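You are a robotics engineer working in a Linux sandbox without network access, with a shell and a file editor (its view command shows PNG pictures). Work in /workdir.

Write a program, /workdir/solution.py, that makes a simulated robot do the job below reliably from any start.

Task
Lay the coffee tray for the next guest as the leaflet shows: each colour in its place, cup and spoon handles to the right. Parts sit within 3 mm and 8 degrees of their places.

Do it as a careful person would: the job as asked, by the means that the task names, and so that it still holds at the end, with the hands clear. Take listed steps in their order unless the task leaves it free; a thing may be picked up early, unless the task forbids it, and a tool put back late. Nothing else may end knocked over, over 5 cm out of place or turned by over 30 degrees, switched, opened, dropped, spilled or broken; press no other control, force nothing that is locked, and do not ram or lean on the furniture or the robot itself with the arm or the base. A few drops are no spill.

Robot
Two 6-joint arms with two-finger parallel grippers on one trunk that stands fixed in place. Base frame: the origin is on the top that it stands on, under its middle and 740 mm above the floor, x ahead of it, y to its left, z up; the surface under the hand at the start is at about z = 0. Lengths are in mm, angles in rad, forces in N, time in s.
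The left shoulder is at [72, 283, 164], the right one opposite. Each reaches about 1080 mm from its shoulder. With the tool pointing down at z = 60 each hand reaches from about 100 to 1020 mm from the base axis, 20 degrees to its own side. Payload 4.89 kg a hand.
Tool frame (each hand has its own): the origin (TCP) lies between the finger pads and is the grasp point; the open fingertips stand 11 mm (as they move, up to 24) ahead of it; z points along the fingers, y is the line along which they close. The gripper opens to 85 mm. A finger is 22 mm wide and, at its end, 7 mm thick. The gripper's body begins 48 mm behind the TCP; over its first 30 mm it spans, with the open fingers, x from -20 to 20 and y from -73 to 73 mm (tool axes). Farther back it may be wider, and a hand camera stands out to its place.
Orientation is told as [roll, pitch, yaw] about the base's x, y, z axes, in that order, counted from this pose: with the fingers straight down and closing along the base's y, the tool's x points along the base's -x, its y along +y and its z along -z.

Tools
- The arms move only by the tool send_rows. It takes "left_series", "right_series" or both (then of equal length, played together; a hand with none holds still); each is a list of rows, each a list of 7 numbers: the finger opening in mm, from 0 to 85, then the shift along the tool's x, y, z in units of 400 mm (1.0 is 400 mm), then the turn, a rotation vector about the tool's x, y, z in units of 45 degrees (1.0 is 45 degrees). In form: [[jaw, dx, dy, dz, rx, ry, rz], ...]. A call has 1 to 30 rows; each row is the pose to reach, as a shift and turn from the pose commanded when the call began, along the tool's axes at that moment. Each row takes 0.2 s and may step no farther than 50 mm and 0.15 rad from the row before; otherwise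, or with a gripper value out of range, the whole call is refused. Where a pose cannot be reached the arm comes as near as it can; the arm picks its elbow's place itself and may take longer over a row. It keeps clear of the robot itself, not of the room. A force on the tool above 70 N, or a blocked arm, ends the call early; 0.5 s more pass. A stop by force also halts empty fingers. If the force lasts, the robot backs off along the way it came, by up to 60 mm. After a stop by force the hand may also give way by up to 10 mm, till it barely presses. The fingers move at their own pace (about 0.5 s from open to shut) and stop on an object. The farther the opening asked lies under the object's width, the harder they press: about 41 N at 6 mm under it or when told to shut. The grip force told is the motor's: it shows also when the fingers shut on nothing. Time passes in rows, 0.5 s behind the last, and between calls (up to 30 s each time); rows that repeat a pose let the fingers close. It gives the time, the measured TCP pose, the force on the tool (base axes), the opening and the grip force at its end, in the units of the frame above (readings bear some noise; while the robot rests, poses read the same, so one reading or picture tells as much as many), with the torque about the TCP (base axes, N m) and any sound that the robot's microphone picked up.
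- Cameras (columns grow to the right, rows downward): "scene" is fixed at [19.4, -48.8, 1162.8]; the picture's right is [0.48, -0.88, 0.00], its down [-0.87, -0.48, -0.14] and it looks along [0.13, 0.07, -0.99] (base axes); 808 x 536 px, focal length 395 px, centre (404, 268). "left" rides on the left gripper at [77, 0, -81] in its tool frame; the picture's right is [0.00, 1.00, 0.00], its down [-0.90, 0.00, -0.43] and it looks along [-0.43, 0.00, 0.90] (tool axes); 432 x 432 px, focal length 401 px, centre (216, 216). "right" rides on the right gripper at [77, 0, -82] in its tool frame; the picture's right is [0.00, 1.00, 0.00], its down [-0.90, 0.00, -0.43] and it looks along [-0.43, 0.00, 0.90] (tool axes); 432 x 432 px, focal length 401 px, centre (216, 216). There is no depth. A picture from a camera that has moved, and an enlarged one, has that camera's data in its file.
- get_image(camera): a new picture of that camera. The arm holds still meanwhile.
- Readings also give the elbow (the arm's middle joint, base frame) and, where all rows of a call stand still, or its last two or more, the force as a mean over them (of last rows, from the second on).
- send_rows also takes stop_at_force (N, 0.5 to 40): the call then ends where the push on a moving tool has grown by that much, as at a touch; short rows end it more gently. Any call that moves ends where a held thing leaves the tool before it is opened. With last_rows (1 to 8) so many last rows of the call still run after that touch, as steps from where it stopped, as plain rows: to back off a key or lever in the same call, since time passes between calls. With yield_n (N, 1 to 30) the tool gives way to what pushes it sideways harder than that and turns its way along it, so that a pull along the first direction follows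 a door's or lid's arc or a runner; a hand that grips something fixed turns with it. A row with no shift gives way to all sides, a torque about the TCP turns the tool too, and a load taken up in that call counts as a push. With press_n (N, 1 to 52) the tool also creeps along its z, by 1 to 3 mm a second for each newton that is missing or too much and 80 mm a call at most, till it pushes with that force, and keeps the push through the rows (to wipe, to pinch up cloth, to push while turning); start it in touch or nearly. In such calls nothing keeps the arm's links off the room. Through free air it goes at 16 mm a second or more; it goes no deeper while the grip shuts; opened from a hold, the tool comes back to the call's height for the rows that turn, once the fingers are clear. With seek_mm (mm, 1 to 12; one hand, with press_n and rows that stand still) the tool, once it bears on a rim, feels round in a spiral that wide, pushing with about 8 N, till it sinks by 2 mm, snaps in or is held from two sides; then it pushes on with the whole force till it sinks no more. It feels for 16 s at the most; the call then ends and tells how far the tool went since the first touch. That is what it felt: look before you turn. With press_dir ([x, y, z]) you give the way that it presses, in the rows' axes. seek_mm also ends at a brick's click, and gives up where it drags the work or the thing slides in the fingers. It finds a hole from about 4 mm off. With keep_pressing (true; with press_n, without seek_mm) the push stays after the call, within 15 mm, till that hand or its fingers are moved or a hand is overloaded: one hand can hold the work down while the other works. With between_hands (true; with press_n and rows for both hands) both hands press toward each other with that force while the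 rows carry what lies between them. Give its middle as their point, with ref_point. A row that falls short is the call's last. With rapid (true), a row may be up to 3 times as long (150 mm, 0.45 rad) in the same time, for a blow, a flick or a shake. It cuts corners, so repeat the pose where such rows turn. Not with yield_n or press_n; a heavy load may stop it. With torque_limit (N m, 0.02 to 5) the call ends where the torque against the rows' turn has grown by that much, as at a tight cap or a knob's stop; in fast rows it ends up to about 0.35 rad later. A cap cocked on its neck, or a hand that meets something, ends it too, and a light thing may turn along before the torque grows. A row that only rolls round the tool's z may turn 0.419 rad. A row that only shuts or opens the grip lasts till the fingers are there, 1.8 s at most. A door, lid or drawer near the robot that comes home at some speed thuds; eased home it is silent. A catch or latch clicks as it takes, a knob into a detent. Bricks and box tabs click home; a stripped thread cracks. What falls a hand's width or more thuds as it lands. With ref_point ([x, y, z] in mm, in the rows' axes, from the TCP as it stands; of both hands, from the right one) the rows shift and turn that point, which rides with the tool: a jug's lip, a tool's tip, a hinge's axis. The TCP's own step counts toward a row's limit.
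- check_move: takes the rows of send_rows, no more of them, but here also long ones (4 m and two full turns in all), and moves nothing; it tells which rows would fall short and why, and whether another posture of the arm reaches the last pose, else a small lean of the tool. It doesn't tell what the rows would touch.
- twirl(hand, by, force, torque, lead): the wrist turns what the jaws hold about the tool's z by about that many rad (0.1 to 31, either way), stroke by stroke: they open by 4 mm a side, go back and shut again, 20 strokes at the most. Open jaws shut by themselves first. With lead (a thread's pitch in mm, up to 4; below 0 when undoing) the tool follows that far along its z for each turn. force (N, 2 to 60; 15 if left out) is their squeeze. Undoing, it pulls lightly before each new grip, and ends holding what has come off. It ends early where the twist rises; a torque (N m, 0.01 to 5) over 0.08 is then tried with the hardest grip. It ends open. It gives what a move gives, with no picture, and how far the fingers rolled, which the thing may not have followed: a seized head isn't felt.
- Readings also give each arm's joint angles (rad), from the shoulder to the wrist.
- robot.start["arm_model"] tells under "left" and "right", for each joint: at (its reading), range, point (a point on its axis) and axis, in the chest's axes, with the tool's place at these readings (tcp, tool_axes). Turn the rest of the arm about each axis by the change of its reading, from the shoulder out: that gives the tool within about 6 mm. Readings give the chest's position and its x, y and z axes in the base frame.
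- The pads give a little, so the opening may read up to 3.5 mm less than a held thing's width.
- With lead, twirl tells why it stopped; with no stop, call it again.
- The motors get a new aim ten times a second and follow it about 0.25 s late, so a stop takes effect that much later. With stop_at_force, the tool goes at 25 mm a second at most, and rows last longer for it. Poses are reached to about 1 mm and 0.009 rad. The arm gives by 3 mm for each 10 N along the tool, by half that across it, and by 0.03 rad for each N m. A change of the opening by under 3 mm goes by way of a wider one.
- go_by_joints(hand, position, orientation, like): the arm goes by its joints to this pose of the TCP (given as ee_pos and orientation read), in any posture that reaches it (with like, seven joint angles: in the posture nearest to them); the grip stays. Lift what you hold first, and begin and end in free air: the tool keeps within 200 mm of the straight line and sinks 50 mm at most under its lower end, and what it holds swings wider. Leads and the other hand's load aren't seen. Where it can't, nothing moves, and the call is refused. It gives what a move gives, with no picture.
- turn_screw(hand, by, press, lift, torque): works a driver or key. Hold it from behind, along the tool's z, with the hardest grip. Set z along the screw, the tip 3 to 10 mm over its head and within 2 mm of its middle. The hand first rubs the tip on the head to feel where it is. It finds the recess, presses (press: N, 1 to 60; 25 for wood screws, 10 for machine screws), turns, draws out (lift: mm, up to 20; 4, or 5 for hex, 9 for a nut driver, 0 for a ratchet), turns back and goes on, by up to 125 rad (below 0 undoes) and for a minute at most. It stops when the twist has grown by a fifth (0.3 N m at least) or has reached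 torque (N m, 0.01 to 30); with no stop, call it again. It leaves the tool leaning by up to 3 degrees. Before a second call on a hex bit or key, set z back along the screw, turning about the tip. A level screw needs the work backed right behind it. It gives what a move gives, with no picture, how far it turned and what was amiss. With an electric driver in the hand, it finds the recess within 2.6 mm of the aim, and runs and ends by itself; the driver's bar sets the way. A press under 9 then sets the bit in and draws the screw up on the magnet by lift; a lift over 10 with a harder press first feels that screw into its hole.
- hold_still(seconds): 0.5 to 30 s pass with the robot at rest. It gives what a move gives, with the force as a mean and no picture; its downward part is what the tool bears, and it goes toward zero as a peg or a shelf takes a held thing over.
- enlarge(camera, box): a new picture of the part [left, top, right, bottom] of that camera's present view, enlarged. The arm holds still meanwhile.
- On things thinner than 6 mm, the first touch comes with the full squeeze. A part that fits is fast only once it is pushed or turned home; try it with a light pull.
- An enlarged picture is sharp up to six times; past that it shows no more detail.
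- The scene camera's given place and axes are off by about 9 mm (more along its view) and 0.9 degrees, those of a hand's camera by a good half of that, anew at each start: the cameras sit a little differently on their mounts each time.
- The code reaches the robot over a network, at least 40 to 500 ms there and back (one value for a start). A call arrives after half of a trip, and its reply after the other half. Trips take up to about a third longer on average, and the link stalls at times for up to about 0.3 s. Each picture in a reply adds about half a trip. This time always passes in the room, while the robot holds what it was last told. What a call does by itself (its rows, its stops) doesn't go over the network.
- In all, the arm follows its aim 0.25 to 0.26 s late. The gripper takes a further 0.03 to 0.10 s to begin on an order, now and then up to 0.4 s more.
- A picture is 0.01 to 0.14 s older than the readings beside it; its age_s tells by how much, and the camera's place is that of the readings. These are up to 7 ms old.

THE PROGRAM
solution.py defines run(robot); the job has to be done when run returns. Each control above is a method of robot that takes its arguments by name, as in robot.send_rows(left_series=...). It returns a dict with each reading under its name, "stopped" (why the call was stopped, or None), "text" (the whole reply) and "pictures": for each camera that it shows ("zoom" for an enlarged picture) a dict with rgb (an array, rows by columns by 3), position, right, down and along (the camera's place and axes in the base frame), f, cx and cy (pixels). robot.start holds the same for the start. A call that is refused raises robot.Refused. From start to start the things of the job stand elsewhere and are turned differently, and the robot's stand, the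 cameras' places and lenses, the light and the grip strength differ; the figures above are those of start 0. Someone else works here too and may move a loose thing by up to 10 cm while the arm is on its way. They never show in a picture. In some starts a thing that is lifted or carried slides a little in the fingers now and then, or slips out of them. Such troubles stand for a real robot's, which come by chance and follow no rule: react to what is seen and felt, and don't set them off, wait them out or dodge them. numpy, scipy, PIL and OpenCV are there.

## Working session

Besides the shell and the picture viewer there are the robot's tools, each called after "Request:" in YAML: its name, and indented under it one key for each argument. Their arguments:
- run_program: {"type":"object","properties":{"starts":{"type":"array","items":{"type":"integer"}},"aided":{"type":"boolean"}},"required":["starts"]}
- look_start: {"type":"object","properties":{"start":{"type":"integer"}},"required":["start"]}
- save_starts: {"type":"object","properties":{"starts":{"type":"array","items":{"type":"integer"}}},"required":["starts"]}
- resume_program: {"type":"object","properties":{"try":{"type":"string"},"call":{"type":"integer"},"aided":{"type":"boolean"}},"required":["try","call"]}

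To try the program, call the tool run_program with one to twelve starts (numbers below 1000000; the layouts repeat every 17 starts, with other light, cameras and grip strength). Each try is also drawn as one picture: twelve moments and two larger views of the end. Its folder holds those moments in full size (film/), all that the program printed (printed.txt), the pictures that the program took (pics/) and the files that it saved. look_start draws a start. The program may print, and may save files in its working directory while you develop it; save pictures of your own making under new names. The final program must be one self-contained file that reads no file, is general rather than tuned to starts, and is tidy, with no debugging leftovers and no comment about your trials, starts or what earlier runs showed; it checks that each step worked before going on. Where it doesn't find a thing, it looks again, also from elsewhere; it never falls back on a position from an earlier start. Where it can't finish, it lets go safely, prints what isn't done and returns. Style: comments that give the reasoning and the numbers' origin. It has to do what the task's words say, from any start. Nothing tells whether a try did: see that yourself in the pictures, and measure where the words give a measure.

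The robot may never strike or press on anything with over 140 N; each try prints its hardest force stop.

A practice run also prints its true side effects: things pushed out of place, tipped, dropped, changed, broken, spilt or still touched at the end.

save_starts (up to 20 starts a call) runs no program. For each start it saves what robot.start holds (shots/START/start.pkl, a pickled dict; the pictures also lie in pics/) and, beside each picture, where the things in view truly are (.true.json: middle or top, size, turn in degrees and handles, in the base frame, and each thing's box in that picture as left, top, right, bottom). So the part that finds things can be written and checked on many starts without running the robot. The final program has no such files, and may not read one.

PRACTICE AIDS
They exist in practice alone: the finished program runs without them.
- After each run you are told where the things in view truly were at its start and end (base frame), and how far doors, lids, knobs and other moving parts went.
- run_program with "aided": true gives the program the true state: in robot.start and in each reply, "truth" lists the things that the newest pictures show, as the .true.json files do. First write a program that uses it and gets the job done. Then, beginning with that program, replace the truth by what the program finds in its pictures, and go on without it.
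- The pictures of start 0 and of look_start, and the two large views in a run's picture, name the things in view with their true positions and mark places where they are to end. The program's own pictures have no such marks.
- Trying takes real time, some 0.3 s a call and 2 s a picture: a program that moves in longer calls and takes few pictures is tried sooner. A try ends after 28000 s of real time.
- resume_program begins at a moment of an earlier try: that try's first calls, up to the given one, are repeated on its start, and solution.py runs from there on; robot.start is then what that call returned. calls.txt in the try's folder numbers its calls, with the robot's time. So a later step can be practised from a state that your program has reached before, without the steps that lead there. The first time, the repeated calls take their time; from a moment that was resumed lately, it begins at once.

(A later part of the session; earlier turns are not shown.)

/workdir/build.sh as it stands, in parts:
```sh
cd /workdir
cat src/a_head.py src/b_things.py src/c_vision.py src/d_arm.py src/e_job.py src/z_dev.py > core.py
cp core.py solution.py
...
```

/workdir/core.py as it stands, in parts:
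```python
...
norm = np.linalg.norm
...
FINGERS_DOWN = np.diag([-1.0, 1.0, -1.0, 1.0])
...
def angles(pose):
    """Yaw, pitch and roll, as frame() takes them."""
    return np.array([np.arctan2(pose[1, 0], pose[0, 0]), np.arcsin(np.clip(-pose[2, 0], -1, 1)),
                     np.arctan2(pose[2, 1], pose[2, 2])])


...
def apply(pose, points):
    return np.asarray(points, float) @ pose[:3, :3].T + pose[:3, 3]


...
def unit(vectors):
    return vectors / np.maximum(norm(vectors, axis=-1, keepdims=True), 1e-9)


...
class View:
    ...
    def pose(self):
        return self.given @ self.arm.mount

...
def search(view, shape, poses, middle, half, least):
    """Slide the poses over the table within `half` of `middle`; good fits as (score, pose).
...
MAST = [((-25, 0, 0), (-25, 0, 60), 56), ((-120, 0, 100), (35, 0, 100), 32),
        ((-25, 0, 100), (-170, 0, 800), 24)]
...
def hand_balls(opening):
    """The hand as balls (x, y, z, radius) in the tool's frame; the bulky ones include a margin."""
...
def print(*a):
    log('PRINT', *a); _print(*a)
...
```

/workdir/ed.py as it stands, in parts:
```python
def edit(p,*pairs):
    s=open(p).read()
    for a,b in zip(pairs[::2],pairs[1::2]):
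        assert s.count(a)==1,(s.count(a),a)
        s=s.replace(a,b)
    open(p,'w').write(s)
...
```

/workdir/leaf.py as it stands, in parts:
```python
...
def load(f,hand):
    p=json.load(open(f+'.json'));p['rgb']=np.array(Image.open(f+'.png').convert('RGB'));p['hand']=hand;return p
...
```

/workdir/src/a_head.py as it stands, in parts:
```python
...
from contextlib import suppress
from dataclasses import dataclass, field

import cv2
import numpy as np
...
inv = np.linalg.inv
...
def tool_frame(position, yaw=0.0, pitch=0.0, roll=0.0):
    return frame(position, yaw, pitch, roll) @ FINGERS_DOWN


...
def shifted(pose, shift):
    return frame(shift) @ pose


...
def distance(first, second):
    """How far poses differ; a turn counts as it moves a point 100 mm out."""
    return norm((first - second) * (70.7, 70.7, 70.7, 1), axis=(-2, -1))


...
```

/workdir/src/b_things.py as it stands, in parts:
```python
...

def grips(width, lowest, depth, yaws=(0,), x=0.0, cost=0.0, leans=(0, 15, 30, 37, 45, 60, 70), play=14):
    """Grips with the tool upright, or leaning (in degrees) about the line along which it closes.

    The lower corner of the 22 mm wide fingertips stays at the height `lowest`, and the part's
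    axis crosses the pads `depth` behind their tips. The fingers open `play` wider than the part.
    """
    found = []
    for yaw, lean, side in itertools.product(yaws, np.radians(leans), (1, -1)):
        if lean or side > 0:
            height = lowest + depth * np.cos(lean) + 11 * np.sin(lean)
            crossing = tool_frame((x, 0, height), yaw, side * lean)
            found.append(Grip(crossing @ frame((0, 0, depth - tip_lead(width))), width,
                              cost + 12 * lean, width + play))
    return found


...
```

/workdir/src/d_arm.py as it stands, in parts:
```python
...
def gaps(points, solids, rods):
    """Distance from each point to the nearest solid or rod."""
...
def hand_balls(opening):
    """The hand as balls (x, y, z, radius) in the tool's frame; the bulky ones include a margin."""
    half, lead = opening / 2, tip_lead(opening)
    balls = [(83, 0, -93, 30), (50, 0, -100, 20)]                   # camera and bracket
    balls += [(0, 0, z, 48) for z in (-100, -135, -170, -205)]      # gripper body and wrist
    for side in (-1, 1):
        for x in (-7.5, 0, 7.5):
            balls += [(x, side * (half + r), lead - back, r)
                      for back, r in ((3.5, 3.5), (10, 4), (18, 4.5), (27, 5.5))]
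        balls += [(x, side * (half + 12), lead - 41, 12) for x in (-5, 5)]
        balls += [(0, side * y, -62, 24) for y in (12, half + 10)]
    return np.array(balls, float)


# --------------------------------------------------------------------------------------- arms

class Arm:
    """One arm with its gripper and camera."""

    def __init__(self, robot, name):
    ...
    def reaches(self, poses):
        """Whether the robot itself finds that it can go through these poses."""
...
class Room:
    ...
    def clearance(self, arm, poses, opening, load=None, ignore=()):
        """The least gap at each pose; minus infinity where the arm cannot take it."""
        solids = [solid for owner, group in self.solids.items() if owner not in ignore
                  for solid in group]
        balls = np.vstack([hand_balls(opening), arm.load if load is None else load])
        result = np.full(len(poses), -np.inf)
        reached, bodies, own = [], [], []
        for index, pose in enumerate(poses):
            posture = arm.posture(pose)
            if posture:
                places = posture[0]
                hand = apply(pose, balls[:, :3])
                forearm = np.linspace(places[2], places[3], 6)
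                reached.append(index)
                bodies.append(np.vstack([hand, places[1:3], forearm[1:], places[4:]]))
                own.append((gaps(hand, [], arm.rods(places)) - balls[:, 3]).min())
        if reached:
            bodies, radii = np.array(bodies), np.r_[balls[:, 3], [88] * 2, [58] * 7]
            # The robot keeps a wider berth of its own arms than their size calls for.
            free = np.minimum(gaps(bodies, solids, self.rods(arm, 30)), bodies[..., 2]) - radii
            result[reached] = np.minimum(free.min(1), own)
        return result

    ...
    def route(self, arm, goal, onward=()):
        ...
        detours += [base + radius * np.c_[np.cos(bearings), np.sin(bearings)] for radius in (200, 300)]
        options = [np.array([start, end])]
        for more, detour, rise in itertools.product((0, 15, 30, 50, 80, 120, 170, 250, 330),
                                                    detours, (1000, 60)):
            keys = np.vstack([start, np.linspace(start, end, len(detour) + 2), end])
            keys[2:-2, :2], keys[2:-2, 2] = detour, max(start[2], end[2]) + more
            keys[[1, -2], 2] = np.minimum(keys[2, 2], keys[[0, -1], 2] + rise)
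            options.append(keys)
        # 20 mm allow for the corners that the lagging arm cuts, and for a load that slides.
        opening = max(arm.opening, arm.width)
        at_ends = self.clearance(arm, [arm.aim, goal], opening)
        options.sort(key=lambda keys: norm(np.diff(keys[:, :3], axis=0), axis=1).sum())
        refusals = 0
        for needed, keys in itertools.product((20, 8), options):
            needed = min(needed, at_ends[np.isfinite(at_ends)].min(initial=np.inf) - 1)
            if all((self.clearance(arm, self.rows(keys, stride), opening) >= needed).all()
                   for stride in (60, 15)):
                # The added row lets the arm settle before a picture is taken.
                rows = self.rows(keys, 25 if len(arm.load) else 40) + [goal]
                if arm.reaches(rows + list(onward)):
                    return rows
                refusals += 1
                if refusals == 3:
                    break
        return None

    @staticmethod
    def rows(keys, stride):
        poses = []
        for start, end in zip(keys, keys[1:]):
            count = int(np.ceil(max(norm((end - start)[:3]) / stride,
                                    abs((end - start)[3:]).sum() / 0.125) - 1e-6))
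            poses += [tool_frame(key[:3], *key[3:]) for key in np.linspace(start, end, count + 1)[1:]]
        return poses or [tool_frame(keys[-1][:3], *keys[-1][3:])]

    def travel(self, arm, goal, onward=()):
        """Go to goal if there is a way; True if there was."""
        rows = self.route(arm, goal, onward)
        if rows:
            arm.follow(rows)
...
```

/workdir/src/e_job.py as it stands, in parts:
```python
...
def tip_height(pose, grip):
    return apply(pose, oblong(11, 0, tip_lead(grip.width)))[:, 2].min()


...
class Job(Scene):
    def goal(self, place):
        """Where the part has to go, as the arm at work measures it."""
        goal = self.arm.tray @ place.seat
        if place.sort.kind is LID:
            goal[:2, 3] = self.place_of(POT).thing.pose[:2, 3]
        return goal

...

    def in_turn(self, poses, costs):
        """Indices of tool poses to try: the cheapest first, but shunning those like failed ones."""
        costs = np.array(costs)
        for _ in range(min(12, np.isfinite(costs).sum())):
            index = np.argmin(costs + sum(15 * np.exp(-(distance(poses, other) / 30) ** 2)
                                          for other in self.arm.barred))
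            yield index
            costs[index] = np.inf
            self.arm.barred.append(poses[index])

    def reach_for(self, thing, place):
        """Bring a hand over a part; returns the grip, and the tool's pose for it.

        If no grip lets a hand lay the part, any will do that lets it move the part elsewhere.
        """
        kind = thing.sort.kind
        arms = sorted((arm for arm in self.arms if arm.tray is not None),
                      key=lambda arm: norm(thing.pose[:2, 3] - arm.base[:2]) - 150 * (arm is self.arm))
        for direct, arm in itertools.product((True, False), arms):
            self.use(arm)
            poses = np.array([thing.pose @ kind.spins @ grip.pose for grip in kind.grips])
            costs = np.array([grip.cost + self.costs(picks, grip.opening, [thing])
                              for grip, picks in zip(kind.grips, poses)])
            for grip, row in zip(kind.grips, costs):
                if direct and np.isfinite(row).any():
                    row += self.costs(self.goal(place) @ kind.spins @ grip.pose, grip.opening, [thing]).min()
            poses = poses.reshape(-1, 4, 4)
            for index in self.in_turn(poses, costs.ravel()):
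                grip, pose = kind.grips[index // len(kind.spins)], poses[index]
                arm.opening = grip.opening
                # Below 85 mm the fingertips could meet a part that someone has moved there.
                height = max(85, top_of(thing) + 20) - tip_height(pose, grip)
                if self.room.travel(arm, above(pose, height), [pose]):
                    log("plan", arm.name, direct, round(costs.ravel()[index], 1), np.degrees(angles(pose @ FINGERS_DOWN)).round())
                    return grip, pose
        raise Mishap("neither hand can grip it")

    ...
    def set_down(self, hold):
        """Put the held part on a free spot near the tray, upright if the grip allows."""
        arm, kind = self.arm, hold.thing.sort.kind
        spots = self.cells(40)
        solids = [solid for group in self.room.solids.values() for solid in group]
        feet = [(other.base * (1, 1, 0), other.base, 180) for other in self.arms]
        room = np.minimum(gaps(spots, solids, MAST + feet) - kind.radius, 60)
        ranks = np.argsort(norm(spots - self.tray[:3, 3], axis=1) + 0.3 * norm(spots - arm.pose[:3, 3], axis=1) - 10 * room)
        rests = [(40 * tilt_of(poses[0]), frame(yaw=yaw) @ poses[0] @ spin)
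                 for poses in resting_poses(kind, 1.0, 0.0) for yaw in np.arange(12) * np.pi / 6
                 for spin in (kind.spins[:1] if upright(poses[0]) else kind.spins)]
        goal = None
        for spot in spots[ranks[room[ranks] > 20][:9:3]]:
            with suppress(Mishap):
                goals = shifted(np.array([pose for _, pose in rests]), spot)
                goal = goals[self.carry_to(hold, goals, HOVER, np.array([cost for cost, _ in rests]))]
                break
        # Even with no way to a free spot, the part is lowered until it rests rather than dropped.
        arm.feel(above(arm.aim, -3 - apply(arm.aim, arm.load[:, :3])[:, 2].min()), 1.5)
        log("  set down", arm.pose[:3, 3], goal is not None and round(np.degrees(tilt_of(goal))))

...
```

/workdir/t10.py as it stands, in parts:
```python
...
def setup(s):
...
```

```bash
cd /workdir && cat > t40.py <<'E'
from t10 import *
import re,collections,builtins;print=builtins.print
rb,job=setup(9);arm=job.arms[1]
_,out=pickle.load(open('runs/018_start9/map.pkl','rb'))
c=collections.Counter();D=[]
for rows,t in out:
    m=re.search(r'\(row (\d+): ([^;]*);',t)
    c[m.group(2) if m else t[:40]]+=1
    D.append((rows,int(m.group(1))-1 if m else None,m.group(2) if m else t))
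def raw(arm,pose):
    pointing = pose[:3, 2]
    wrist3 = pose[:3, 3] - arm.hand * pointing
    out = wrist3 - arm.base
    if np.hypot(*out[:2]) < abs(arm.offsets[6]): return None
    azimuth = np.arctan2(out[1], out[0]) - np.arcsin(arm.offsets[6] / np.hypot(*out[:2]))
    ahead = np.array([np.cos(azimuth), np.sin(azimuth), 0]);across = np.array([-ahead[1], ahead[0], 0])
    link = unit(np.cross(pointing, across));wrist2 = wrist3 - arm.wrist * link
    far, high = (wrist2 - arm.base) @ ahead, wrist2[2] - arm.base[2]
    bend = np.arccos(np.clip((far ** 2 + high ** 2 - arm.upper ** 2 - arm.fore ** 2)/ (2 * arm.upper * arm.fore), -1, 1))
    lift = np.arctan2(far, high) - np.arctan2(arm.fore * np.sin(bend),arm.upper + arm.fore * np.cos(bend))
    twist = np.arctan2(pose[:3, 0] @ np.cross(pointing, link), -pose[:3, 0] @ link)
    rise = arm.upper * (np.sin(lift) * ahead + (0, 0, np.cos(lift)))
    shoulder = arm.base + arm.offsets[1] * across
    wrist1 = wrist2 + (arm.offsets[4] - arm.offsets[5]) * across
    places = np.array([shoulder, shoulder + rise, arm.base + arm.offsets[3] * across + rise,wrist1, wrist2, wrist3])
    return dict(az=azimuth,lift=lift,bend=bend,twist=twist,places=places,pa=pointing@across,far=far,high=high,link=link,across=across,ahead=ahead)
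if __name__=='__main__':
  print(c,arm.offsets,arm.upper,arm.fore,arm.wrist,arm.hand)
  print(collections.Counter(i for _,i,w in D if 'body' in w))
  for w in c:
    sel=[(r,i) for r,i,ww in D if ww==w and i and i>1]
    if not sel: continue
    print(w,len(sel))
    for r,i in sel[:25]:
        q=raw(arm,r[i]);y,p,_=np.degrees(angles(r[i]@FINGERS_DOWN))
        if q: print('  row',i,'z %.0f yaw %.0f pitch %.0f'%(r[i][2,3],y,p),'r %.0f'%norm(r[i][:2,3]-arm.base[:2]),' '.join('%s %.2f'%(k,q[k]) for k in('lift','bend','twist','pa','far','high')),why(job,arm,r[i],85) if 0 else '')
E
python3 t40.py
```

```text
Counter({"the arm would meet the robot's body": 1057, 'every row is in reach': 112, 'joint 6 at its end (1 is at the shoulder)': 70, 'the arm would meet the other arm': 29, "the arm can't take that pose from this posture": 2}) [  0.   137.97 137.97   7.02   7.03 133.99 133.97] 425.01688854944445 392.03869696648457 99.94205 242.10000000000002
Counter({26: 462, 27: 165, 21: 44, 22: 35, 18: 35, 20: 30, 15: 29, 23: 27, 24: 23, 1: 22, 16: 20, 19: 20, 14: 20, 17: 16, 25: 14, 12: 14, 0: 13, 29: 12, 28: 11, 13: 8, 11: 7, 9: 5, 3: 5, 7: 4, 2: 4, 6: 4, 8: 3, 4: 2, 10: 2, 5: 1})
joint 6 at its end (1 is at the shoulder) 6
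  row 29 z 300 yaw 120 pitch 10 r 172 lift -1.13 bend 2.24 twist -3.13 pa 0.00 far -33.16 high 357.09 
  row 29 z 220 yaw 123 pitch 16 r 179 lift -1.31 bend 2.49 twist -3.10 pa 0.01 far -47.96 high 260.57 
  row 29 z 300 yaw 93 pitch -17 r 137 lift -0.98 bend 2.13 twist -3.14 pa -0.00 far 4.14 high 396.68 
  row 29 z 220 yaw 120 pitch 17 r 182 lift -1.29 bend 2.49 twist -3.12 pa 0.01 far -43.00 high 259.71 
  row 28 z 400 yaw 54 pitch -26 r 136 lift -0.93 bend 1.83 twist -3.09 pa -0.02 far -31.94 high 497.58 
  row 28 z 300 yaw 119 pitch 16 r 173 lift -1.20 bend 2.27 twist -3.13 pa 0.00 far -53.22 high 342.25 
the arm would meet the robot's body 1022
  row 26 z 35 yaw 105 pitch 3 r 251 lift -0.42 bend 2.79 twist 2.87 pa -0.02 far 101.04 high 107.05 
  row 13 z 110 yaw 12 pitch 10 r 178 lift -0.83 bend 2.64 twist 1.13 pa -0.16 far 67.76 high 191.97 
  row 26 z 50 yaw -117 pitch -20 r 217 lift -0.42 bend 2.79 twist -1.44 pa -0.35 far 100.82 high 108.44 
  row 20 z 110 yaw 13 pitch -12 r 227 lift -1.06 bend 2.71 twist 1.14 pa 0.18 far 20.49 high 174.84 
  row 26 z 50 yaw -123 pitch 19 r 230 lift -0.71 bend 2.78 twist -0.90 pa 0.26 far 67.91 high 135.21 
  row 21 z 300 yaw -148 pitch -3 r 168 lift -0.98 bend 2.19 twist -1.29 pa -0.05 far 11.65 high 376.57 
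  row 23 z 75 yaw 113 pitch -0 r 189 lift -0.96 bend 2.76 twist 2.84 pa 0.00 far 33.37 high 153.20 
  row 27 z 50 yaw 3 pitch -48 r 431 lift 0.51 bend 2.81 twist 0.61 pa 0.54 far 136.05 high -14.29 
  row 22 z 110 yaw 92 pitch 10 r 183 lift -1.15 bend 2.74 twist 2.70 pa -0.08 far 4.45 high 167.94 
  row 21 z 10 yaw 114 pitch 52 r 349 lift 0.78 bend 2.73 twist 2.43 pa -0.64 far 157.00 high -63.66 
  row 27 z 20 yaw -158 pitch 15 r 310 lift -0.19 bend 2.80 twist -2.03 pa 0.24 far 117.79 high 78.31 
  row 27 z 20 yaw -91 pitch 21 r 214 lift -0.49 bend 2.79 twist -0.54 pa 0.19 far 92.34 high 112.85 
  row 27 z 20 yaw -6 pitch -11 r 298 lift -0.20 bend 2.80 twist 0.67 pa 0.12 far 116.48 high 79.63 
  row 25 z 10 yaw 56 pitch 45 r 127 lift -0.06 bend 2.78 twist 0.80 pa -0.58 far 136.16 high 66.49 
  row 27 z 75 yaw -82 pitch -40 r 240 lift -0.23 bend 2.80 twist -1.37 pa -0.63 far 116.69 high 85.06 
  row 26 z 10 yaw 104 pitch -4 r 240 lift -0.30 bend 2.79 twist 2.79 pa 0.03 far 112.07 high 94.54 
  row 26 z 110 yaw -103 pitch -34 r 181 lift -0.75 bend 2.78 twist -1.40 pa -0.55 far 62.68 high 137.54 
  row 26 z 35 yaw -126 pitch -8 r 220 lift -0.45 bend 2.79 twist -1.60 pa -0.14 far 97.38 high 111.15 
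  row 9 z 75 yaw -22 pitch 18 r 161 lift -0.65 bend 2.67 twist 0.39 pa -0.12 far 96.56 high 169.93 
  row 26 z 35 yaw 14 pitch 17 r 170 lift -0.52 bend 2.79 twist 1.04 pa -0.26 far 89.85 high 117.37 
  row 26 z 20 yaw -137 pitch 9 r 272 lift -0.31 bend 2.79 twist -1.55 pa 0.16 far 111.37 high 95.45 
  row 26 z 10 yaw -40 pitch -0 r 255 lift -0.25 bend 2.79 twist 0.13 pa 0.00 far 117.03 high 88.20 
  row 26 z 35 yaw -125 pitch -0 r 237 lift -0.47 bend 2.79 twist -1.24 pa 0.00 far 95.56 high 113.20 
  row 26 z 35 yaw 25 pitch -0 r 237 lift -0.47 bend 2.79 twist 1.13 pa 0.00 far 95.56 high 113.20 
  row 11 z 110 yaw 31 pitch 26 r 131 lift -0.78 bend 2.65 twist 1.05 pa -0.39 far 75.96 high 185.32 
the arm would meet the other arm 29
  row 27 z 400 yaw -32 pitch 12 r 95 lift -0.97 bend 1.87 twist 1.10 pa -0.18 far -44.48 high 482.37 
  row 28 z 300 yaw 48 pitch -0 r 139 lift -1.17 bend 2.17 twist 2.61 pa 0.00 far -62.90 high 378.20 
  row 23 z 400 yaw -134 pitch 8 r 170 lift -0.89 bend 1.87 twist -0.70 pa 0.09 far -4.59 high 486.12 
  row 29 z 400 yaw -64 pitch 9 r 111 lift -1.03 bend 1.85 twist 0.68 pa -0.10 far -79.12 high 487.23 
  row 28 z 400 yaw -34 pitch 19 r 62 lift -1.00 bend 1.88 twist 1.08 pa -0.30 far -57.28 high 479.95 
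  row 23 z 400 yaw -147 pitch 16 r 191 lift -0.89 bend 1.86 twist -0.82 pa 0.21 far -3.87 high 487.54 
  row 27 z 400 yaw -49 pitch 4 r 129 lift -0.98 bend 1.87 twist 0.81 pa -0.05 far -46.97 high 482.30 
  row 28 z 400 yaw 26 pitch -0 r 139 lift -1.02 bend 1.88 twist 2.16 pa 0.00 far -62.90 high 478.20 
  row 29 z 400 yaw -114 pitch -0 r 134 lift -1.08 bend 1.86 twist -0.15 pa 0.00 far -97.30 high 478.20 
  row 29 z 400 yaw -112 pitch -2 r 134 lift -1.08 bend 1.88 twist -0.10 pa -0.00 far -92.90 high 474.38 
  row 25 z 400 yaw -133 pitch 5 r 159 lift -0.93 bend 1.88 twist -0.70 pa 0.05 far -23.19 high 483.52 
  row 26 z 400 yaw -52 pitch -0 r 149 lift -0.96 bend 1.89 twist 0.70 pa 0.00 far -34.74 high 478.20 
  row 29 z 400 yaw 13 pitch -13 r 184 lift -1.05 bend 1.86 twist 1.97 pa 0.21 far -84.48 high 480.84 
  row 28 z 400 yaw -41 pitch 9 r 106 lift -1.00 bend 1.86 twist 0.94 pa -0.12 far -60.27 high 484.34 
  row 29 z 400 yaw 20 pitch -16 r 190 lift -1.04 bend 1.85 twist 2.15 pa 0.23 far -81.26 high 484.07 
  row 28 z 400 yaw -153 pitch 1 r 143 lift -1.01 bend 1.88 twist -0.98 pa 0.02 far -62.73 high 479.50 
  row 26 z 300 yaw -144 pitch 14 r 181 lift -1.08 bend 2.15 twist -0.85 pa 0.18 far -31.14 high 386.92 
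  row 28 z 400 yaw 17 pitch -0 r 141 lift -1.01 bend 1.88 twist 1.99 pa 0.01 far -61.28 high 478.53 
  row 27 z 400 yaw -66 pitch 14 r 107 lift -0.95 bend 1.84 twist 0.47 pa -0.11 far -41.39 high 492.62 
  row 28 z 400 yaw 41 pitch -7 r 155 lift -1.00 bend 1.86 twist 2.36 pa 0.08 far -59.31 high 484.81 
  row 24 z 400 yaw -31 pitch 67 r 67 lift -0.94 bend 2.11 twist 0.65 pa -0.82 far 18.58 high 402.66 
  row 28 z 400 yaw 56 pitch -0 r 139 lift -1.02 bend 1.88 twist 2.65 pa 0.00 far -62.90 high 478.20 
  row 26 z 400 yaw -95 pitch 14 r 120 lift -0.93 bend 1.84 twist 0.24 pa -0.06 far -28.51 high 494.48 
  row 25 z 300 yaw 40 pitch -33 r 228 lift -1.04 bend 2.17 twist 2.43 pa 0.39 far -12.91 high 380.72 
  row 28 z 400 yaw 66 pitch -14 r 152 lift -0.97 bend 1.84 twist 2.85 pa 0.07 far -53.82 high 494.21 
```

```bash
cd /workdir && cat > t41.py <<'E'
from t40 import *
from scipy.optimize import minimize
def seg(P,a,b):
    l=b-a;s=np.clip((P-a)@l/(l@l),0,1);return norm(P-a-s[:,None]*l,axis=1)
S=[]
for rows,i,w in D:
    if ('body' in w and i>1) or i is None:
        qs=[raw(arm,r) for r in rows[1:]]
        if i is not None and (qs[i-1] is None): continue
        S.append((rows[1:],qs,None if i is None else i-1))
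def feats(pose,q):
    sh,el,eli,w1,w2,w3=q['places'];B=hand_balls(85);H=apply(pose,B[:,:3])
    groups={'cam':(H[:1],30),'brk':(H[1:2],20),'body':(H[2:4],48),'flange':(H[4:6],48),'fing':(H[6:],B[6:,3]),'w3':(w3[None],56),'w2':(w2[None],56),'w1':(w1[None],56),'fore':(np.linspace(eli,w1,6)[3:5],45)}
    rods={'base':(arm.base*(1,1,0),arm.base,76),'sh':(arm.base,sh,68),'up':(sh,el,58)}
    return {g+'-'+r:(seg(P,a,b)-rad-R).min() for g,(P,rad) in groups.items() for r,(a,b,R) in rods.items()}
F=[];Y=[];G=[]
for n,(rows,qs,i) in enumerate(S):
    for k in range(len(rows) if i is None else i+1):
        if qs[k] is None: continue
        f=feats(rows[k],qs[k]);f['bend']=(2.78-qs[k]['bend'])*400;F.append(list(f.values()));Y.append(k==i);G.append(n)
names=list(f);F=np.array(F);Y=np.array(Y);G=np.array(G)
pickle.dump((names,F,Y,G),open('feat.pkl','wb'))
ok=F[~Y];lo=ok.min(0)
print('bend ok max',2.78-lo[-1]/400)
bad=F[Y];nb=bad[bad[:,-1]>4];print(len(bad),len(nb))
# greedy explanation
left=np.ones(len(nb),bool)
for _ in range(8):
    sc=[((nb[:,j]<lo[j]+12)&left).sum() for j in range(len(names)-1)];j=int(np.argmax(sc))
    print(names[j],'min ok %.0f'%lo[j],'explains',sc[j],'pct of first bad',np.percentile(nb[(nb[:,j]<lo[j]+25)&left,j],[0,25,50,75,100]).round());left&=~(nb[:,j]<lo[j]+12)
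print(left.sum())
for j,n in enumerate(names): print(n,'%.0f'%lo[j],end='; ')
E
python3 t41.py
```

```text
bend ok max 2.805754185972704
1022 395
fore-up min ok 49 explains 121 pct of first bad [54. 56. 60. 67. 74.]
cam-up min ok 4 explains 53 pct of first bad [-1.  2.  5. 12. 27.]
body-up min ok 27 explains 15 pct of first bad [21. 34. 42. 48. 52.]
fing-sh min ok -7 explains 13 pct of first bad [-3.  9. 11. 14. 18.]
cam-sh min ok -19 explains 4 pct of first bad [-16. -10.  -8.   3.   5.]
body-base min ok 37 explains 1 pct of first bad [32. 52. 54. 58. 61.]
cam-base min ok -12 explains 0 pct of first bad [11. 12. 12. 13. 13.]
cam-base min ok -12 explains 0 pct of first bad [11. 12. 12. 13. 13.]
188
cam-base -12; cam-sh -19; cam-up 4; brk-base 29; brk-sh 17; brk-up 27; body-base 37; body-sh 16; body-up 27; flange-base 74; flange-sh 36; flange-up 46; fing-base -12; fing-sh -7; fing-up -13; w3-base 100; w3-sh 66; w3-up 24; w2-base 62; w2-sh 16; w2-up 15; w1-base 9; w1-sh 16; w1-up 70; fore-base 44; fore-sh 52; fore-up 49; bend -10; 
```

```bash
cd /workdir && cat > t41.py <<'E'
from t40 import *
def seg(P,a,b):
    a=np.array(a,float);b=np.array(b,float)
    l=b-a;s=np.clip((P-a)@l/(l@l),0,1);return norm(P-a-s[:,None]*l,axis=1)
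S=[]
for rows,i,w in D:
    if ('body' in w and i>1) or i is None:
        qs=[raw(arm,r) for r in rows[1:]]
        if i is not None and (qs[i-1] is None): continue
        S.append((rows[1:],qs,None if i is None else i-1))
def feats(pose,q):
    sh,el,eli,w1,w2,w3=q['places'];B=hand_balls(85);H=apply(pose,B[:,:3])
    groups={'cam':(H[:1],30),'brk':(H[1:2],20),'body':(H[2:4],48),'flange':(H[4:6],48),'fing':(H[6:],B[6:,3]),'w3':(w3[None],56),'w2':(w2[None],56),'w1':(w1[None],56)}
    rods={'base':(arm.base*(1,1,0),arm.base,76),'sh':(arm.base,sh,68),'up':(sh,el,58)}
    f={g+'-'+r:(seg(P,a,b)-rad-R).min() for g,(P,rad) in groups.items() for r,(a,b,R) in rods.items()}
    for g,P in (('el',el[None]),('eli',eli[None]),('upper',np.linspace(sh,el,8)),('fore',np.linspace(eli,w1,8))):
        for k,(a,b,R) in enumerate(MAST): f[g+'-m%d'%k]=seg(P,a,b).min()-R
    return f
F=[];Y=[];G=[];Q=[]
for n,(rows,qs,i) in enumerate(S):
    for k in range(len(rows) if i is None else i+1):
        if qs[k] is None: continue
        f=feats(rows[k],qs[k]);f['bend']=(2.78-qs[k]['bend'])*400;F.append(list(f.values()));Y.append(k==i);G.append(n);Q.append((rows[k],qs[k]))
names=list(f);F=np.array(F);Y=np.array(Y);G=np.array(G)
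pickle.dump((names,F,Y,G,Q),open('feat.pkl','wb'))
E
python3 t41.py; cat > t42.py <<'E'
from t40 import *
names,F,Y,G,Q=pickle.load(open('feat.pkl','rb'))
ok=F[~Y];lo=np.percentile(ok,0.03,axis=0)
sel=Y&(F[:,-1]>4);nb=F[sel];QQ=[q for q,s in zip(Q,sel) if s]
left=np.ones(len(nb),bool)
for _ in range(6):
    sc=[((nb[:,j]<lo[j]+10)&left).sum() for j in range(len(names)-1)];j=int(np.argmax(sc))
    print(names[j],'min ok %.0f'%lo[j],'explains',sc[j],'pct of first bad',np.percentile(nb[(nb[:,j]<lo[j]+25)&left,j],[0,25,50,75,100]).round());left&=~(nb[:,j]<lo[j]+10)
print(left.sum())
for f,(p,q) in list(zip(nb[left],[q for q,l in zip(QQ,left) if l]))[:45]:
    y,pt,_=np.degrees(angles(p@FINGERS_DOWN));o=np.argsort(f-lo)[:3]
    print('z %3.0f yaw %4.0f pitch %3.0f'%(p[2,3],y,pt),'r %.0f'%norm(p[:2,3]-arm.base[:2]),' '.join('%s %.2f'%(k,q[k]) for k in('az','lift','bend','twist','pa')),q['places'][1].round(),[(names[j],round(f[j])) for j in o])
E
python3 t42.py
```

```text
fing-up min ok 15 explains 118 pct of first bad [14. 22. 24. 28. 40.]
cam-up min ok 5 explains 88 pct of first bad [-1.  3.  5.  9. 30.]
eli-m2 min ok 60 explains 79 pct of first bad [-5. 57. 65. 69. 84.]
body-sh min ok 23 explains 32 pct of first bad [15. 20. 27. 40. 47.]
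fing-base min ok 5 explains 15 pct of first bad [-16.  10.  16.  21.  27.]
fing-sh min ok 1 explains 12 pct of first bad [-3.  9. 14. 16. 26.]
51
z 110 yaw   12 pitch  10 r 178 az -0.92 lift -0.83 bend 2.64 twist 1.13 pa -0.16 [-20. -88. 452.] [('fing-up', 25), ('fing-sh', 15), ('body-sh', 47)]
z 300 yaw -148 pitch  -3 r 168 az -1.29 lift -0.98 bend 2.19 twist -1.29 pa -0.05 [ 93. -42. 399.] [('eli-m2', 71), ('fore-m2', 71), ('fing-up', 85)]
z  10 yaw  114 pitch  52 r 349 az -0.21 lift 0.78 bend 2.73 twist 2.43 pa -0.64 [ 381. -346.  465.] [('w2-base', 74), ('w1-base', 25), ('w3-up', 57)]
z 160 yaw  -66 pitch   4 r 183 az -1.24 lift -0.97 bend 2.53 twist 0.09 pa -0.01 [ 75. -43. 404.] [('eli-m2', 70), ('fore-m2', 70), ('cam-up', 18)]
z  20 yaw -116 pitch -68 r 154 az 0.08 lift 0.28 bend 2.66 twist -2.59 pa -0.80 [ 166. -273.  572.] [('fing-base', 21), ('body-base', 67), ('flange-base', 112)]
z  50 yaw   45 pitch  34 r 150 az -0.37 lift -0.42 bend 2.77 twist 1.08 pa -0.51 [ -51. -228.  552.] [('w1-up', 81), ('w2-base', 74), ('flange-base', 89)]
z 110 yaw  -19 pitch  14 r 160 az -1.00 lift -0.80 bend 2.62 twist 0.65 pa -0.15 [ 11. -90. 462.] [('fing-up', 26), ('brk-sh', 34), ('cam-sh', 2)]
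z  50 yaw  -25 pitch  49 r 102 az -0.91 lift -0.16 bend 2.61 twist 0.33 pa -0.35 [ 127. -282.  584.] [('body-base', 53), ('brk-base', 49), ('brk-sh', 39)]
z 160 yaw  -73 pitch  21 r 188 az -1.03 lift -0.76 bend 2.46 twist -0.24 pa 0.09 [ 27. -97. 471.] [('fing-up', 27), ('fing-sh', 14), ('body-up', 61)]
z  50 yaw  130 pitch  58 r 348 az 0.05 lift 0.75 bend 2.75 twist 2.53 pa -0.68 [ 341. -267.  476.] [('w3-up', 40), ('w2-base', 70), ('w1-base', 19)]
z 160 yaw  -85 pitch  29 r 176 az -1.38 lift -0.64 bend 2.43 twist -0.09 pa 0.05 [ 147. -143.  504.] [('fing-sh', 12), ('fing-up', 29), ('body-up', 62)]
z 300 yaw  -27 pitch -11 r 225 az -1.17 lift -0.98 bend 2.23 twist 0.68 pa 0.12 [ 49. -42. 402.] [('eli-m2', 70), ('fore-m2', 70), ('fore-m0', 301)]
z 220 yaw -112 pitch   5 r 188 az -1.27 lift -0.98 bend 2.38 twist -0.68 pa 0.06 [ 87. -42. 401.] [('eli-m2', 70), ('fore-m2', 70), ('fing-up', 36)]
z 160 yaw   50 pitch  -0 r 194 az -1.17 lift -0.97 bend 2.55 twist 2.04 pa 0.00 [ 49. -42. 403.] [('fing-up', 26), ('eli-m2', 71), ('fore-m2', 71)]
z 160 yaw -154 pitch   0 r 201 az -0.96 lift -0.94 bend 2.54 twist -1.72 pa 0.01 [-26. -60. 414.] [('fing-up', 27), ('fing-sh', 17), ('body-up', 71)]
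z  35 yaw   47 pitch  47 r 145 az -0.14 lift -0.10 bend 2.70 twist 0.78 pa -0.60 [  35. -277.  587.] [('fing-base', 22), ('body-base', 69), ('w1-up', 100)]
z 400 yaw  -61 pitch  -0 r 144 az -1.31 lift -0.99 bend 1.89 twist 0.24 pa 0.00 [100. -42. 399.] [('eli-m2', 72), ('fore-m2', 72), ('fore-m0', 291)]
z 400 yaw   -9 pitch  -0 r 144 az -1.28 lift -0.99 bend 1.89 twist 1.12 pa 0.00 [ 91. -41. 399.] [('eli-m2', 70), ('fore-m2', 70), ('fore-m0', 292)]
z 160 yaw -147 pitch  -0 r 199 az -1.00 lift -0.95 bend 2.54 twist -1.56 pa 0.00 [-10. -55. 413.] [('fing-up', 26), ('fing-sh', 16), ('body-up', 70)]
z 160 yaw   27 pitch  10 r 169 az -0.82 lift -0.92 bend 2.54 twist 1.28 pa -0.17 [-70. -80. 423.] [('fing-sh', 14), ('fing-up', 28), ('body-sh', 59)]
z 300 yaw   -1 pitch  -0 r 179 az -1.22 lift -0.96 bend 2.18 twist 1.20 pa 0.00 [ 69. -45. 406.] [('eli-m2', 72), ('fore-m2', 72), ('fing-up', 86)]
z 110 yaw   52 pitch -28 r 249 az -1.43 lift -0.64 bend 2.59 twist 2.40 pa 0.34 [ 161. -150.  505.] [('fing-up', 27), ('fing-sh', 17), ('body-up', 61)]
z 220 yaw    0 pitch  -0 r 189 az -1.28 lift -0.98 bend 2.39 twist 1.29 pa 0.00 [ 91. -42. 400.] [('eli-m2', 70), ('fore-m2', 70), ('fing-up', 38)]
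z 160 yaw  -97 pitch -23 r 157 az -0.59 lift -1.12 bend 2.65 twist -1.08 pa -0.35 [-183.  -94.  349.] [('body-base', 55), ('fing-base', 15), ('fing-sh', 14)]
z 300 yaw -140 pitch  -2 r 171 az -1.28 lift -0.98 bend 2.19 twist -1.17 pa -0.03 [ 90. -42. 400.] [('eli-m2', 70), ('fore-m2', 70), ('fing-up', 86)]
z  20 yaw  -44 pitch -51 r 385 az -0.17 lift 0.78 bend 2.73 twist -0.40 pa -0.44 [ 377. -333.  466.] [('w3-up', 43), ('w2-base', 75), ('w1-base', 26)]
z  10 yaw   90 pitch  63 r 308 az -0.21 lift 0.86 bend 2.70 twist 1.99 pa -0.87 [ 405. -352.  440.] [('w2-base', 78), ('w1-base', 30), ('w1-up', 98)]
z  20 yaw   74 pitch  57 r 158 az 0.15 lift 0.12 bend 2.77 twist 0.87 pa -0.76 [  91. -276.  586.] [('w1-up', 80), ('w2-base', 74), ('w2-up', 30)]
z  75 yaw   57 pitch -60 r 233 az -1.70 lift -0.10 bend 2.57 twist 2.91 pa 0.37 [ 202. -394.  587.] [('fing-up', 27), ('fing-sh', 17), ('body-up', 50)]
z 160 yaw   26 pitch  -0 r 199 az -0.79 lift -0.95 bend 2.54 twist 1.25 pa 0.00 [-85. -78. 413.] [('fing-up', 28), ('fing-sh', 18), ('body-up', 70)]
z 220 yaw   73 pitch  -7 r 174 az -1.41 lift -1.02 bend 2.37 twist 2.68 pa 0.05 [139. -40. 385.] [('fing-sh', 11), ('fing-up', 26), ('eli-m2', 86)]
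z 160 yaw  -92 pitch  28 r 184 az -1.43 lift -0.65 bend 2.43 twist -0.15 pa 0.08 [ 162. -147.  503.] [('fing-sh', 14), ('fing-up', 29), ('body-up', 65)]
z 160 yaw -153 pitch   3 r 207 az -1.19 lift -0.94 bend 2.54 twist -1.48 pa 0.05 [ 59. -49. 413.] [('fing-up', 26), ('fing-sh', 16), ('eli-m2', 78)]
z 300 yaw  -88 pitch  -1 r 176 az -1.29 lift -0.98 bend 2.18 twist -0.24 pa -0.00 [ 95. -42. 400.] [('eli-m2', 72), ('fore-m2', 72), ('fore-m0', 293)]
z  50 yaw  -34 pitch  42 r 108 az -1.06 lift -0.29 bend 2.65 twist 0.36 pa -0.30 [ 121. -248.  572.] [('cam-sh', -8), ('brk-sh', 28), ('body-base', 50)]
z 160 yaw   60 pitch -12 r 227 az -1.04 lift -0.87 bend 2.52 twist 2.09 pa 0.19 [ 13. -70. 437.] [('fing-up', 27), ('fing-sh', 17), ('body-up', 72)]
z 110 yaw -141 pitch  12 r 234 az -1.33 lift -0.81 bend 2.64 twist -1.12 pa 0.19 [120. -89. 458.] [('fing-up', 26), ('fing-sh', 16), ('body-up', 60)]
z 160 yaw    5 pitch   5 r 184 az -1.06 lift -0.92 bend 2.53 twist 1.15 pa -0.08 [ 15. -58. 422.] [('fing-up', 28), ('fing-sh', 18), ('body-up', 72)]
z 110 yaw   15 pitch  37 r 119 az -0.45 lift -0.52 bend 2.57 twist 0.61 pa -0.40 [ -70. -204.  533.] [('body-base', 54), ('fing-sh', 12), ('fing-base', 20)]
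z 300 yaw  100 pitch  -0 r 176 az -1.27 lift -0.98 bend 2.18 twist 3.01 pa 0.00 [ 86. -43. 402.] [('eli-m2', 71), ('fore-m2', 71), ('fore-m0', 296)]
z 160 yaw  -23 pitch  18 r 151 az -1.09 lift -0.80 bend 2.49 twist 0.67 pa -0.19 [ 39. -85. 459.] [('fing-up', 26), ('fing-sh', 16), ('body-base', 79)]
z 160 yaw   36 pitch  -9 r 223 az -1.20 lift -0.92 bend 2.54 twist 1.83 pa 0.15 [ 66. -55. 422.] [('fing-up', 27), ('fing-sh', 17), ('eli-m2', 84)]
z 160 yaw -104 pitch   2 r 193 az -1.19 lift -0.97 bend 2.54 twist -0.63 pa 0.02 [ 58. -43. 403.] [('eli-m2', 70), ('fore-m2', 70), ('fing-sh', 22)]
z 220 yaw -136 pitch   3 r 194 az -1.27 lift -0.98 bend 2.39 twist -1.10 pa 0.05 [ 87. -42. 401.] [('eli-m2', 70), ('fore-m2', 70), ('fing-up', 36)]
z 300 yaw  -20 pitch  50 r 17 az -1.27 lift -0.98 bend 2.26 twist 0.71 pa -0.61 [ 88. -42. 400.] [('eli-m2', 70), ('fore-m2', 70), ('body-base', 85)]
```

```bash
cd /workdir && cat > t43.py <<'E'
from t40 import *
from scipy.optimize import minimize
names,F,Y,G,Q=pickle.load(open('feat.pkl','rb'))
ix={n:i for i,n in enumerate(names)}
keep=(F[:,-1]>4)&(F[:,ix['eli-m2']]>85)&(F[:,ix['el-m2']]>85)
P=[q for q,k in zip(Q,keep) if k];Yk=Y[keep];Gk=G[keep]
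T=np.array([p for p,q in P]);PL=np.array([q['places'] for p,q in P])
def segs(X,a,b):
    l=b-a;s=np.clip(((X-a)*l).sum(-1)/(l*l).sum(-1),0,1);return norm(X-a-s[...,None]*l,axis=-1)
b0=arm.base*(1,1,0)
def model(v):
    # balls: finger pair, body, camera, wrist1
    fy,fz,fr,bz,br,cx,cz,cr,w1r,R0,R1=v
    B=np.array([(0,fy,fz,fr),(0,-fy,fz,fr),(0,0,bz,br),(0,0,-170,br),(cx,0,cz,cr)])
    X=np.einsum('nij,kj->nki',T[:,:3,:3],B[:,:3])+T[:,None,:3,3]
    X=np.concatenate([X,PL[:,3:4]],1);r=np.r_[B[:,3],w1r]
    d=np.stack([segs(X,b0,arm.base)-R0,segs(X,arm.base,PL[:,:1])-R1,segs(X,PL[:,:1],PL[:,1:2])-58]).min(0)-r
    return d.min(1),d.argmin(1)
def loss(v):
    d,_=model(v)
    return np.sqrt(np.maximum(d[Yk],0)+1).sum()*1.0+np.sqrt(np.maximum(-d[~Yk],0)+1).sum()*0.5
v=np.array([45,-10,35,-80,75,83,-93,38,80,76,68.])
for _ in range(3): v=minimize(loss,v,method='Powell',options=dict(maxiter=4)).x
d,a=model(v);print(v.round(),Yk.sum());print('first bad gap',np.percentile(d[Yk],[0,5,25,50,75,90,95,99,100]).round(),np.bincount(a[Yk]));print('ok gap',np.percentile(d[~Yk],[0,.1,.5,1,2,5]).round())
E
python3 t43.py
```

```text
[  47.  -31.   41. -122.   85.   67. -105.   40.   80.   76.   70.] 195
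first bad gap [-19. -14.  -8.  -3.   0.   3.   5.  11.  16.] [38 33 43  0 72  9]
ok gap [-24.  -8.  -0.   0.   0.   5.]
```

```bash
cd /workdir && cat > e1.py <<'E'
from ed import *
edit('src/d_arm.py',
'''    return np.array(balls, float)
''','''    return np.array(balls, float)


# The robot keeps these balls round fingers, gripper and camera, and one round the first wrist
# joint, off its own base and upper arm; they are fitted to what check_move allows.
BERTH = np.array([(0, 47, -31, 45), (0, -47, -31, 45), (0, 0, -122, 88), (70, 0, -102, 43)])
WRIST_BERTH = 84
''',
'''                own.append((gaps(hand, [], arm.rods(places)) - balls[:, 3]).min())
''','''                near = gaps(np.vstack([apply(pose, BERTH[:, :3]), places[3], hand]), [], arm.rods(places))
                near -= np.r_[BERTH[:, 3], WRIST_BERTH, balls[:, 3]]
                # The berth is a margin in itself, so a few mm beyond it count as ample room.
                own.append(min(4 * near[:5].min(), near[5:].min()))
''',
'''        # 20 mm allow for the corners that the lagging arm cuts, and for a load that slides.
        opening = max(arm.opening, arm.width)
        at_ends = self.clearance(arm, [arm.aim, goal], opening)
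        options.sort(key=lambda keys: norm(np.diff(keys[:, :3], axis=0), axis=1).sum())
        refusals = 0
        for needed, keys in itertools.product((20, 8), options):
            needed = min(needed, at_ends[np.isfinite(at_ends)].min(initial=np.inf) - 1)
            if all((self.clearance(arm, self.rows(keys, stride), opening) >= needed).all()
                   for stride in (60, 15)):
                # The added row lets the arm settle before a picture is taken.
                rows = self.rows(keys, 25 if len(arm.load) else 40) + [goal]
                if arm.reaches(rows + list(onward)):
                    return rows
                refusals += 1
                if refusals == 3:
                    break
        return None
''','''        options.sort(key=lambda keys: norm(np.diff(keys[:, :3], axis=0), axis=1).sum())
        for keys in itertools.islice(self.clear_ones(arm, options), 3):
            # The added row lets the arm settle before a picture is taken.
            rows = self.rows(keys, 25 if len(arm.load) else 40) + [goal]
            if arm.reaches(rows + list(onward)):
                return rows
        return None

    def clear_ones(self, arm, options):
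        """The ways that are free, first those with the full margin.

        20 mm allow for the corners that the lagging arm cuts, and for a load that slides. Near
        its ends a way may be as tight as these are.
        """
        @cache
        def along(index, stride):
            poses = np.array(self.rows(options[index], stride))
            return self.clearance(arm, poses, opening), norm(poses[:, None, :3, 3] - ends[:, :3], axis=-1)

        opening, ends = max(arm.opening, arm.width), options[0]
        at_ends = self.clearance(arm, [tool_frame(key[:3], *key[3:]) for key in ends], opening)
        at_ends[np.isinf(at_ends)] = np.inf
        for margin, widening in ((20, 0.2), (8, 0.05), (8, 0)):
            for index, keys in enumerate(options):
                if all((gap >= np.minimum(margin, (at_ends - 2 + widening * ways).min(1))).all()
                       for gap, ways in (along(index, stride) for stride in (60, 15))):
                    yield keys
''')
edit('src/d_arm.py',"opening, ends = max(arm.opening, arm.width), options[0]","opening, ends = max(arm.opening, arm.width), options[0][[0, -1]]")
edit('src/a_head.py',"from dataclasses import dataclass, field\n","from dataclasses import dataclass, field\nfrom functools import cache\n")
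edit('src/b_things.py',"leans=(0, 15, 30, 37, 45, 60, 70)","leans=(0, 8, 15, 22, 30, 37, 45, 60, 70)")
edit('src/e_job.py',
'''    def in_turn(self, poses, costs):
        """Indices of tool poses to try: the cheapest first, but shunning those like failed ones."""
        costs = np.array(costs)
        for _ in range(min(12, np.isfinite(costs).sum())):
            index = np.argmin(costs + sum(15 * np.exp(-(distance(poses, other) / 30) ** 2)
                                          for other in self.arm.barred))
''','''    def aversion(self, poses):
        """The further cost of tool poses that are like ones tried in vain."""
        return sum(15 * np.exp(-(distance(poses, other) / 30) ** 2) for other in self.arm.barred)

    def in_turn(self, poses, costs):
        """Indices of tool poses to try, the most promising first."""
        costs = np.array(costs)
        for _ in range(min(12, np.isfinite(costs).sum())):
            index = np.argmin(costs + self.aversion(poses))
''',
'''                    row += self.costs(self.goal(place) @ kind.spins @ grip.pose, grip.opening, [thing]).min()
''','''                    lays = self.goal(place) @ kind.spins @ grip.pose
                    row += (self.costs(lays, grip.opening, [thing]) + self.aversion(lays)).min()
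''',
'''                goals = shifted(np.array([pose for _, pose in rests]), spot)
''','''                goals = shifted(np.array([pose for _, pose in rests]), spot)
                # Fingertips that reach under the part come down on the table first.
                goals[:, 2, 3] += [max(0, 1 - tip_height(goal @ inv(hold.pose), hold.grip)) for goal in goals]
''')
E
python3 e1.py && sh build.sh && (python3 t10.py 9 0 1 2 3 4 5 6 7 > o1.txt 2>&1 & python3 t10.py 8 10 11 12 13 14 15 16 > o2.txt 2>&1; wait; cat o1.txt o2.txt)
```

```text
9 29s tea:r c2 p-0 n23 | tea:r c2 p-0 n19 | tea:r c1 p-0 n17 | cap:r c0 p-0 n32 | cap:r c1 p-0 n26 | cap:r c0 p-0 n29 | cap:r c0 p-0 n20 | mil:r c3 p15 n14 | mil:r c3 p-0 n18 | sug:r c3 p15 n38 | lid:r c0 p-0 n31 | cup:r c9 p22 n14 | cup:r c11 p22 n23 | spo? | spo?
0 39s tea:r c1 p-0 n23 | tea:r c1 p-0 n19 | tea:r c1 p-0 n17 | cap:r c0 p-0 n28 | cap:r c0 p-0 n20 | cap:r c0 p-0 n15 | cap? | mil:r c3 p15 n16 | mil:r c1 p-0 n16 | sug:l c2 p8 n24 | lid:l c0 p-0 n30 | cup:l c1 p-0 n16 | cup:l c2 p-0 n35 | spo:l c9 p37 n23 | spo:l c10 p30 n23
1 29s tea:r c1 p-0 n23 | tea:r c1 p-0 n19 | tea:r c1 p-0 n17 | cap:r c0 p-0 n22 | cap:r c0 p-0 n27 | cap:r c5 p22 n21 | cap? | mil:r c2 p8 n12 | mil? | sug:l c2 p8 n30 | lid:l c0 p-0 n24 | cup:l c2 p-0 n30 | cup:l c0 p-0 n22 | spo? | spo?
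2 57s tea:r c1 p-0 n23 | tea:r c1 p-0 n19 | tea:r c1 p-0 n17 | cap:r c0 p-0 n32 | cap:r c2 p8 n21 | cap:l c0 p-0 n14 | cap:r c0 p-0 n18 | mil:r c2 p8 n18 | mil? | sug:l c16 p60 n29 | lid:l c2 p8 n31 | cup:l c1 p-0 n10 | cup:l c2 p-0 n23 | spo:l c4 p15 n23 | spo:l c4 p-0 n23
3 40s tea:r c1 p-0 n23 | tea:r c1 p-0 n19 | tea:r c1 p-0 n17 | cap:r c0 p-0 n24 | cap:r c0 p-0 n20 | cap:r c0 p-0 n22 | cap? | mil:r c3 p15 n18 | mil:r c1 p-0 n18 | sug:l c2 p-8 n27 | lid:l c0 p-0 n28 | cup:l c2 p-0 n28 | cup:l c2 p-0 n39 | spo:l c4 p15 n23 | spo:l c4 p-0 n23
4 51s tea:r c1 p-0 n23 | tea:r c1 p-0 n19 | tea:r c1 p-0 n17 | cap:r c8 p-15 n15 | cap:r c0 p-0 n25 | cap:r c4 p15 n20 | cap:r c0 p-0 n22 | mil:r c2 p8 n16 | mil:r c2 p-0 n10 | sug:l c0 p-0 n28 | lid:l c0 p-0 n26 | cup:l c1 p-0 n16 | cup:l c2 p8 n23 | spo:l c1 p-0 n23 | spo:l c4 p-0 n23
5 38s tea:r c1 p-0 n23 | tea:r c1 p-0 n19 | tea:r c1 p-0 n17 | cap:r c0 p-0 n23 | cap:r c0 p-0 n15 | cap:r c0 p-0 n18 | cap:r c7 p30 n22 | mil:r c2 p8 n16 | mil:r c2 p-0 n18 | sug:l c0 p-0 n22 | lid:l c0 p-0 n24 | cup:l c2 p-0 n16 | cup:l c3 p-0 n23 | spo:l c4 p15 n23 | spo:l c4 p-0 n23
6 38s tea:r c1 p-0 n23 | tea:r c1 p-0 n19 | tea:r c1 p-0 n17 | cap:r c2 p8 n30 | cap:r c2 p8 n20 | cap:r c0 p-0 n10 | cap:r c0 p-0 n12 | mil:r c0 p-0 n18 | mil:r c3 p-8 n19 | sug:l c0 p-0 n25 | lid:l c0 p-0 n29 | cup:l c1 p-0 n22 | cup:l c3 p-0 n25 | spo:l c6 p22 n23 | spo:l c7 p15 n23
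7 44s tea:r c1 p-0 n23 | tea:r c1 p-0 n19 | tea:r c1 p-0 n17 | cap:r c0 p-0 n20 | cap:r c0 p-0 n19 | cap:r c0 p-0 n15 | cap:r c0 p-0 n17 | mil:r c5 p22 n18 | mil:r c2 p-0 n18 | sug:l c0 p-0 n22 | lid:l c3 p15 n28 | cup:l c1 p-0 n28 | cup:l c2 p-0 n27 | spo:l c4 p15 n23 | spo:l c4 p-0 n23
8 52s tea:r c1 p-0 n23 | tea:r c1 p-0 n19 | tea:r c1 p-0 n17 | cap:r c0 p-0 n24 | cap:r c4 p15 n23 | cap:r c0 p-0 n20 | cap:r c4 p15 n23 | mil:r c0 p-0 n14 | mil:r c1 p-0 n12 | sug:l c0 p-0 n26 | lid:l c2 p8 n28 | cup:l c2 p-0 n32 | cup:l c1 p-0 n25 | spo:l c8 p30 n23 | spo:l c7 p15 n23
10 61s tea:r c1 p-0 n23 | tea:r c1 p-0 n19 | tea:r c1 p-0 n17 | cap:r c2 p8 n24 | cap:r c0 p-0 n25 | cap:r c0 p-0 n25 | cap:r c5 p22 n20 | mil:r c0 p-0 n14 | mil:r c1 p-0 n16 | sug:l c8 p37 n33 | lid:l c0 p-0 n37 | cup:l c1 p-0 n12 | cup:l c1 p-0 n22 | spo:l c2 p8 n23 | spo:l c5 p8 n23
11 35s tea:r c1 p-0 n23 | tea:r c1 p-0 n19 | tea:r c1 p-0 n17 | cap:r c2 p8 n30 | cap:r c0 p-0 n26 | cap:r c0 p-0 n15 | cap:r c4 p15 n20 | mil:r c0 p-0 n16 | mil:r c1 p-0 n12 | sug:l c0 p-0 n27 | lid:l c0 p-0 n29 | cup:l c2 p-0 n22 | cup? | spo? | spo?
12 21s tea:r c2 p-0 n23 | tea:r c2 p-0 n19 | tea:r c2 p-0 n17 | cap:r c0 p-0 n27 | cap:r c5 p22 n29 | cap:r c0 p-0 n25 | cap? | mil:r c0 p-0 n14 | mil:r c1 p-0 n18 | sug:l c3 p15 n28 | lid:l c0 p-0 n27 | cup:l c5 p15 n22 | cup? | spo:l c1 p-0 n24 | spo:l c3 p-0 n23
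13 24s tea:r c2 p-0 n23 | tea:r c2 p-0 n19 | tea:r c2 p-0 n17 | cap:r c0 p-0 n28 | cap:r c0 p-0 n18 | cap:r c0 p-0 n25 | cap:r c2 p8 n16 | mil:r c0 p-0 n16 | mil? | sug:l c0 p-0 n24 | lid:l c0 p-0 n28 | cup:l c10 p15 n15 | cup? | spo:l c1 p-0 n24 | spo?
14 34s tea:r c1 p-0 n23 | tea:r c1 p-0 n19 | tea:r c1 p-0 n17 | cap:r c0 p-0 n18 | cap:r c0 p-0 n18 | cap? | cap? | mil:r c0 p-0 n16 | mil:r c3 p8 n14 | sug:l c0 p-0 n26 | lid:l c0 p-0 n32 | cup:l c1 p-0 n12 | cup:l c2 p-0 n41 | spo:l c4 p15 n23 | spo:l c4 p-0 n23
15 34s tea:r c1 p-0 n23 | tea:r c1 p-0 n19 | tea:r c1 p-0 n17 | cap:r c0 p-0 n31 | cap:r c3 p15 n22 | cap:r c0 p-0 n23 | cap:r c0 p-0 n17 | mil:r c2 p8 n14 | mil? | sug:l c0 p-0 n29 | lid? | cup:l c2 p-0 n14 | cup:l c16 p45 n29 | spo:l c7 p30 n23 | spo:l c8 p22 n23
16 20s tea:r c1 p-0 n23 | tea:r c1 p-0 n19 | tea:r c1 p-0 n17 | cap:r c0 p-0 n26 | cap:r c2 p8 n20 | cap? | cap? | mil:r c3 p15 n20 | mil:r c2 p-0 n18 | sug:l c0 p-0 n22 | lid:l c0 p-0 n28 | cup:l c2 p-0 n32 | cup:l c1 p-0 n23 | spo:l c1 p-0 n23 | spo:l c4 p-0 n23
```

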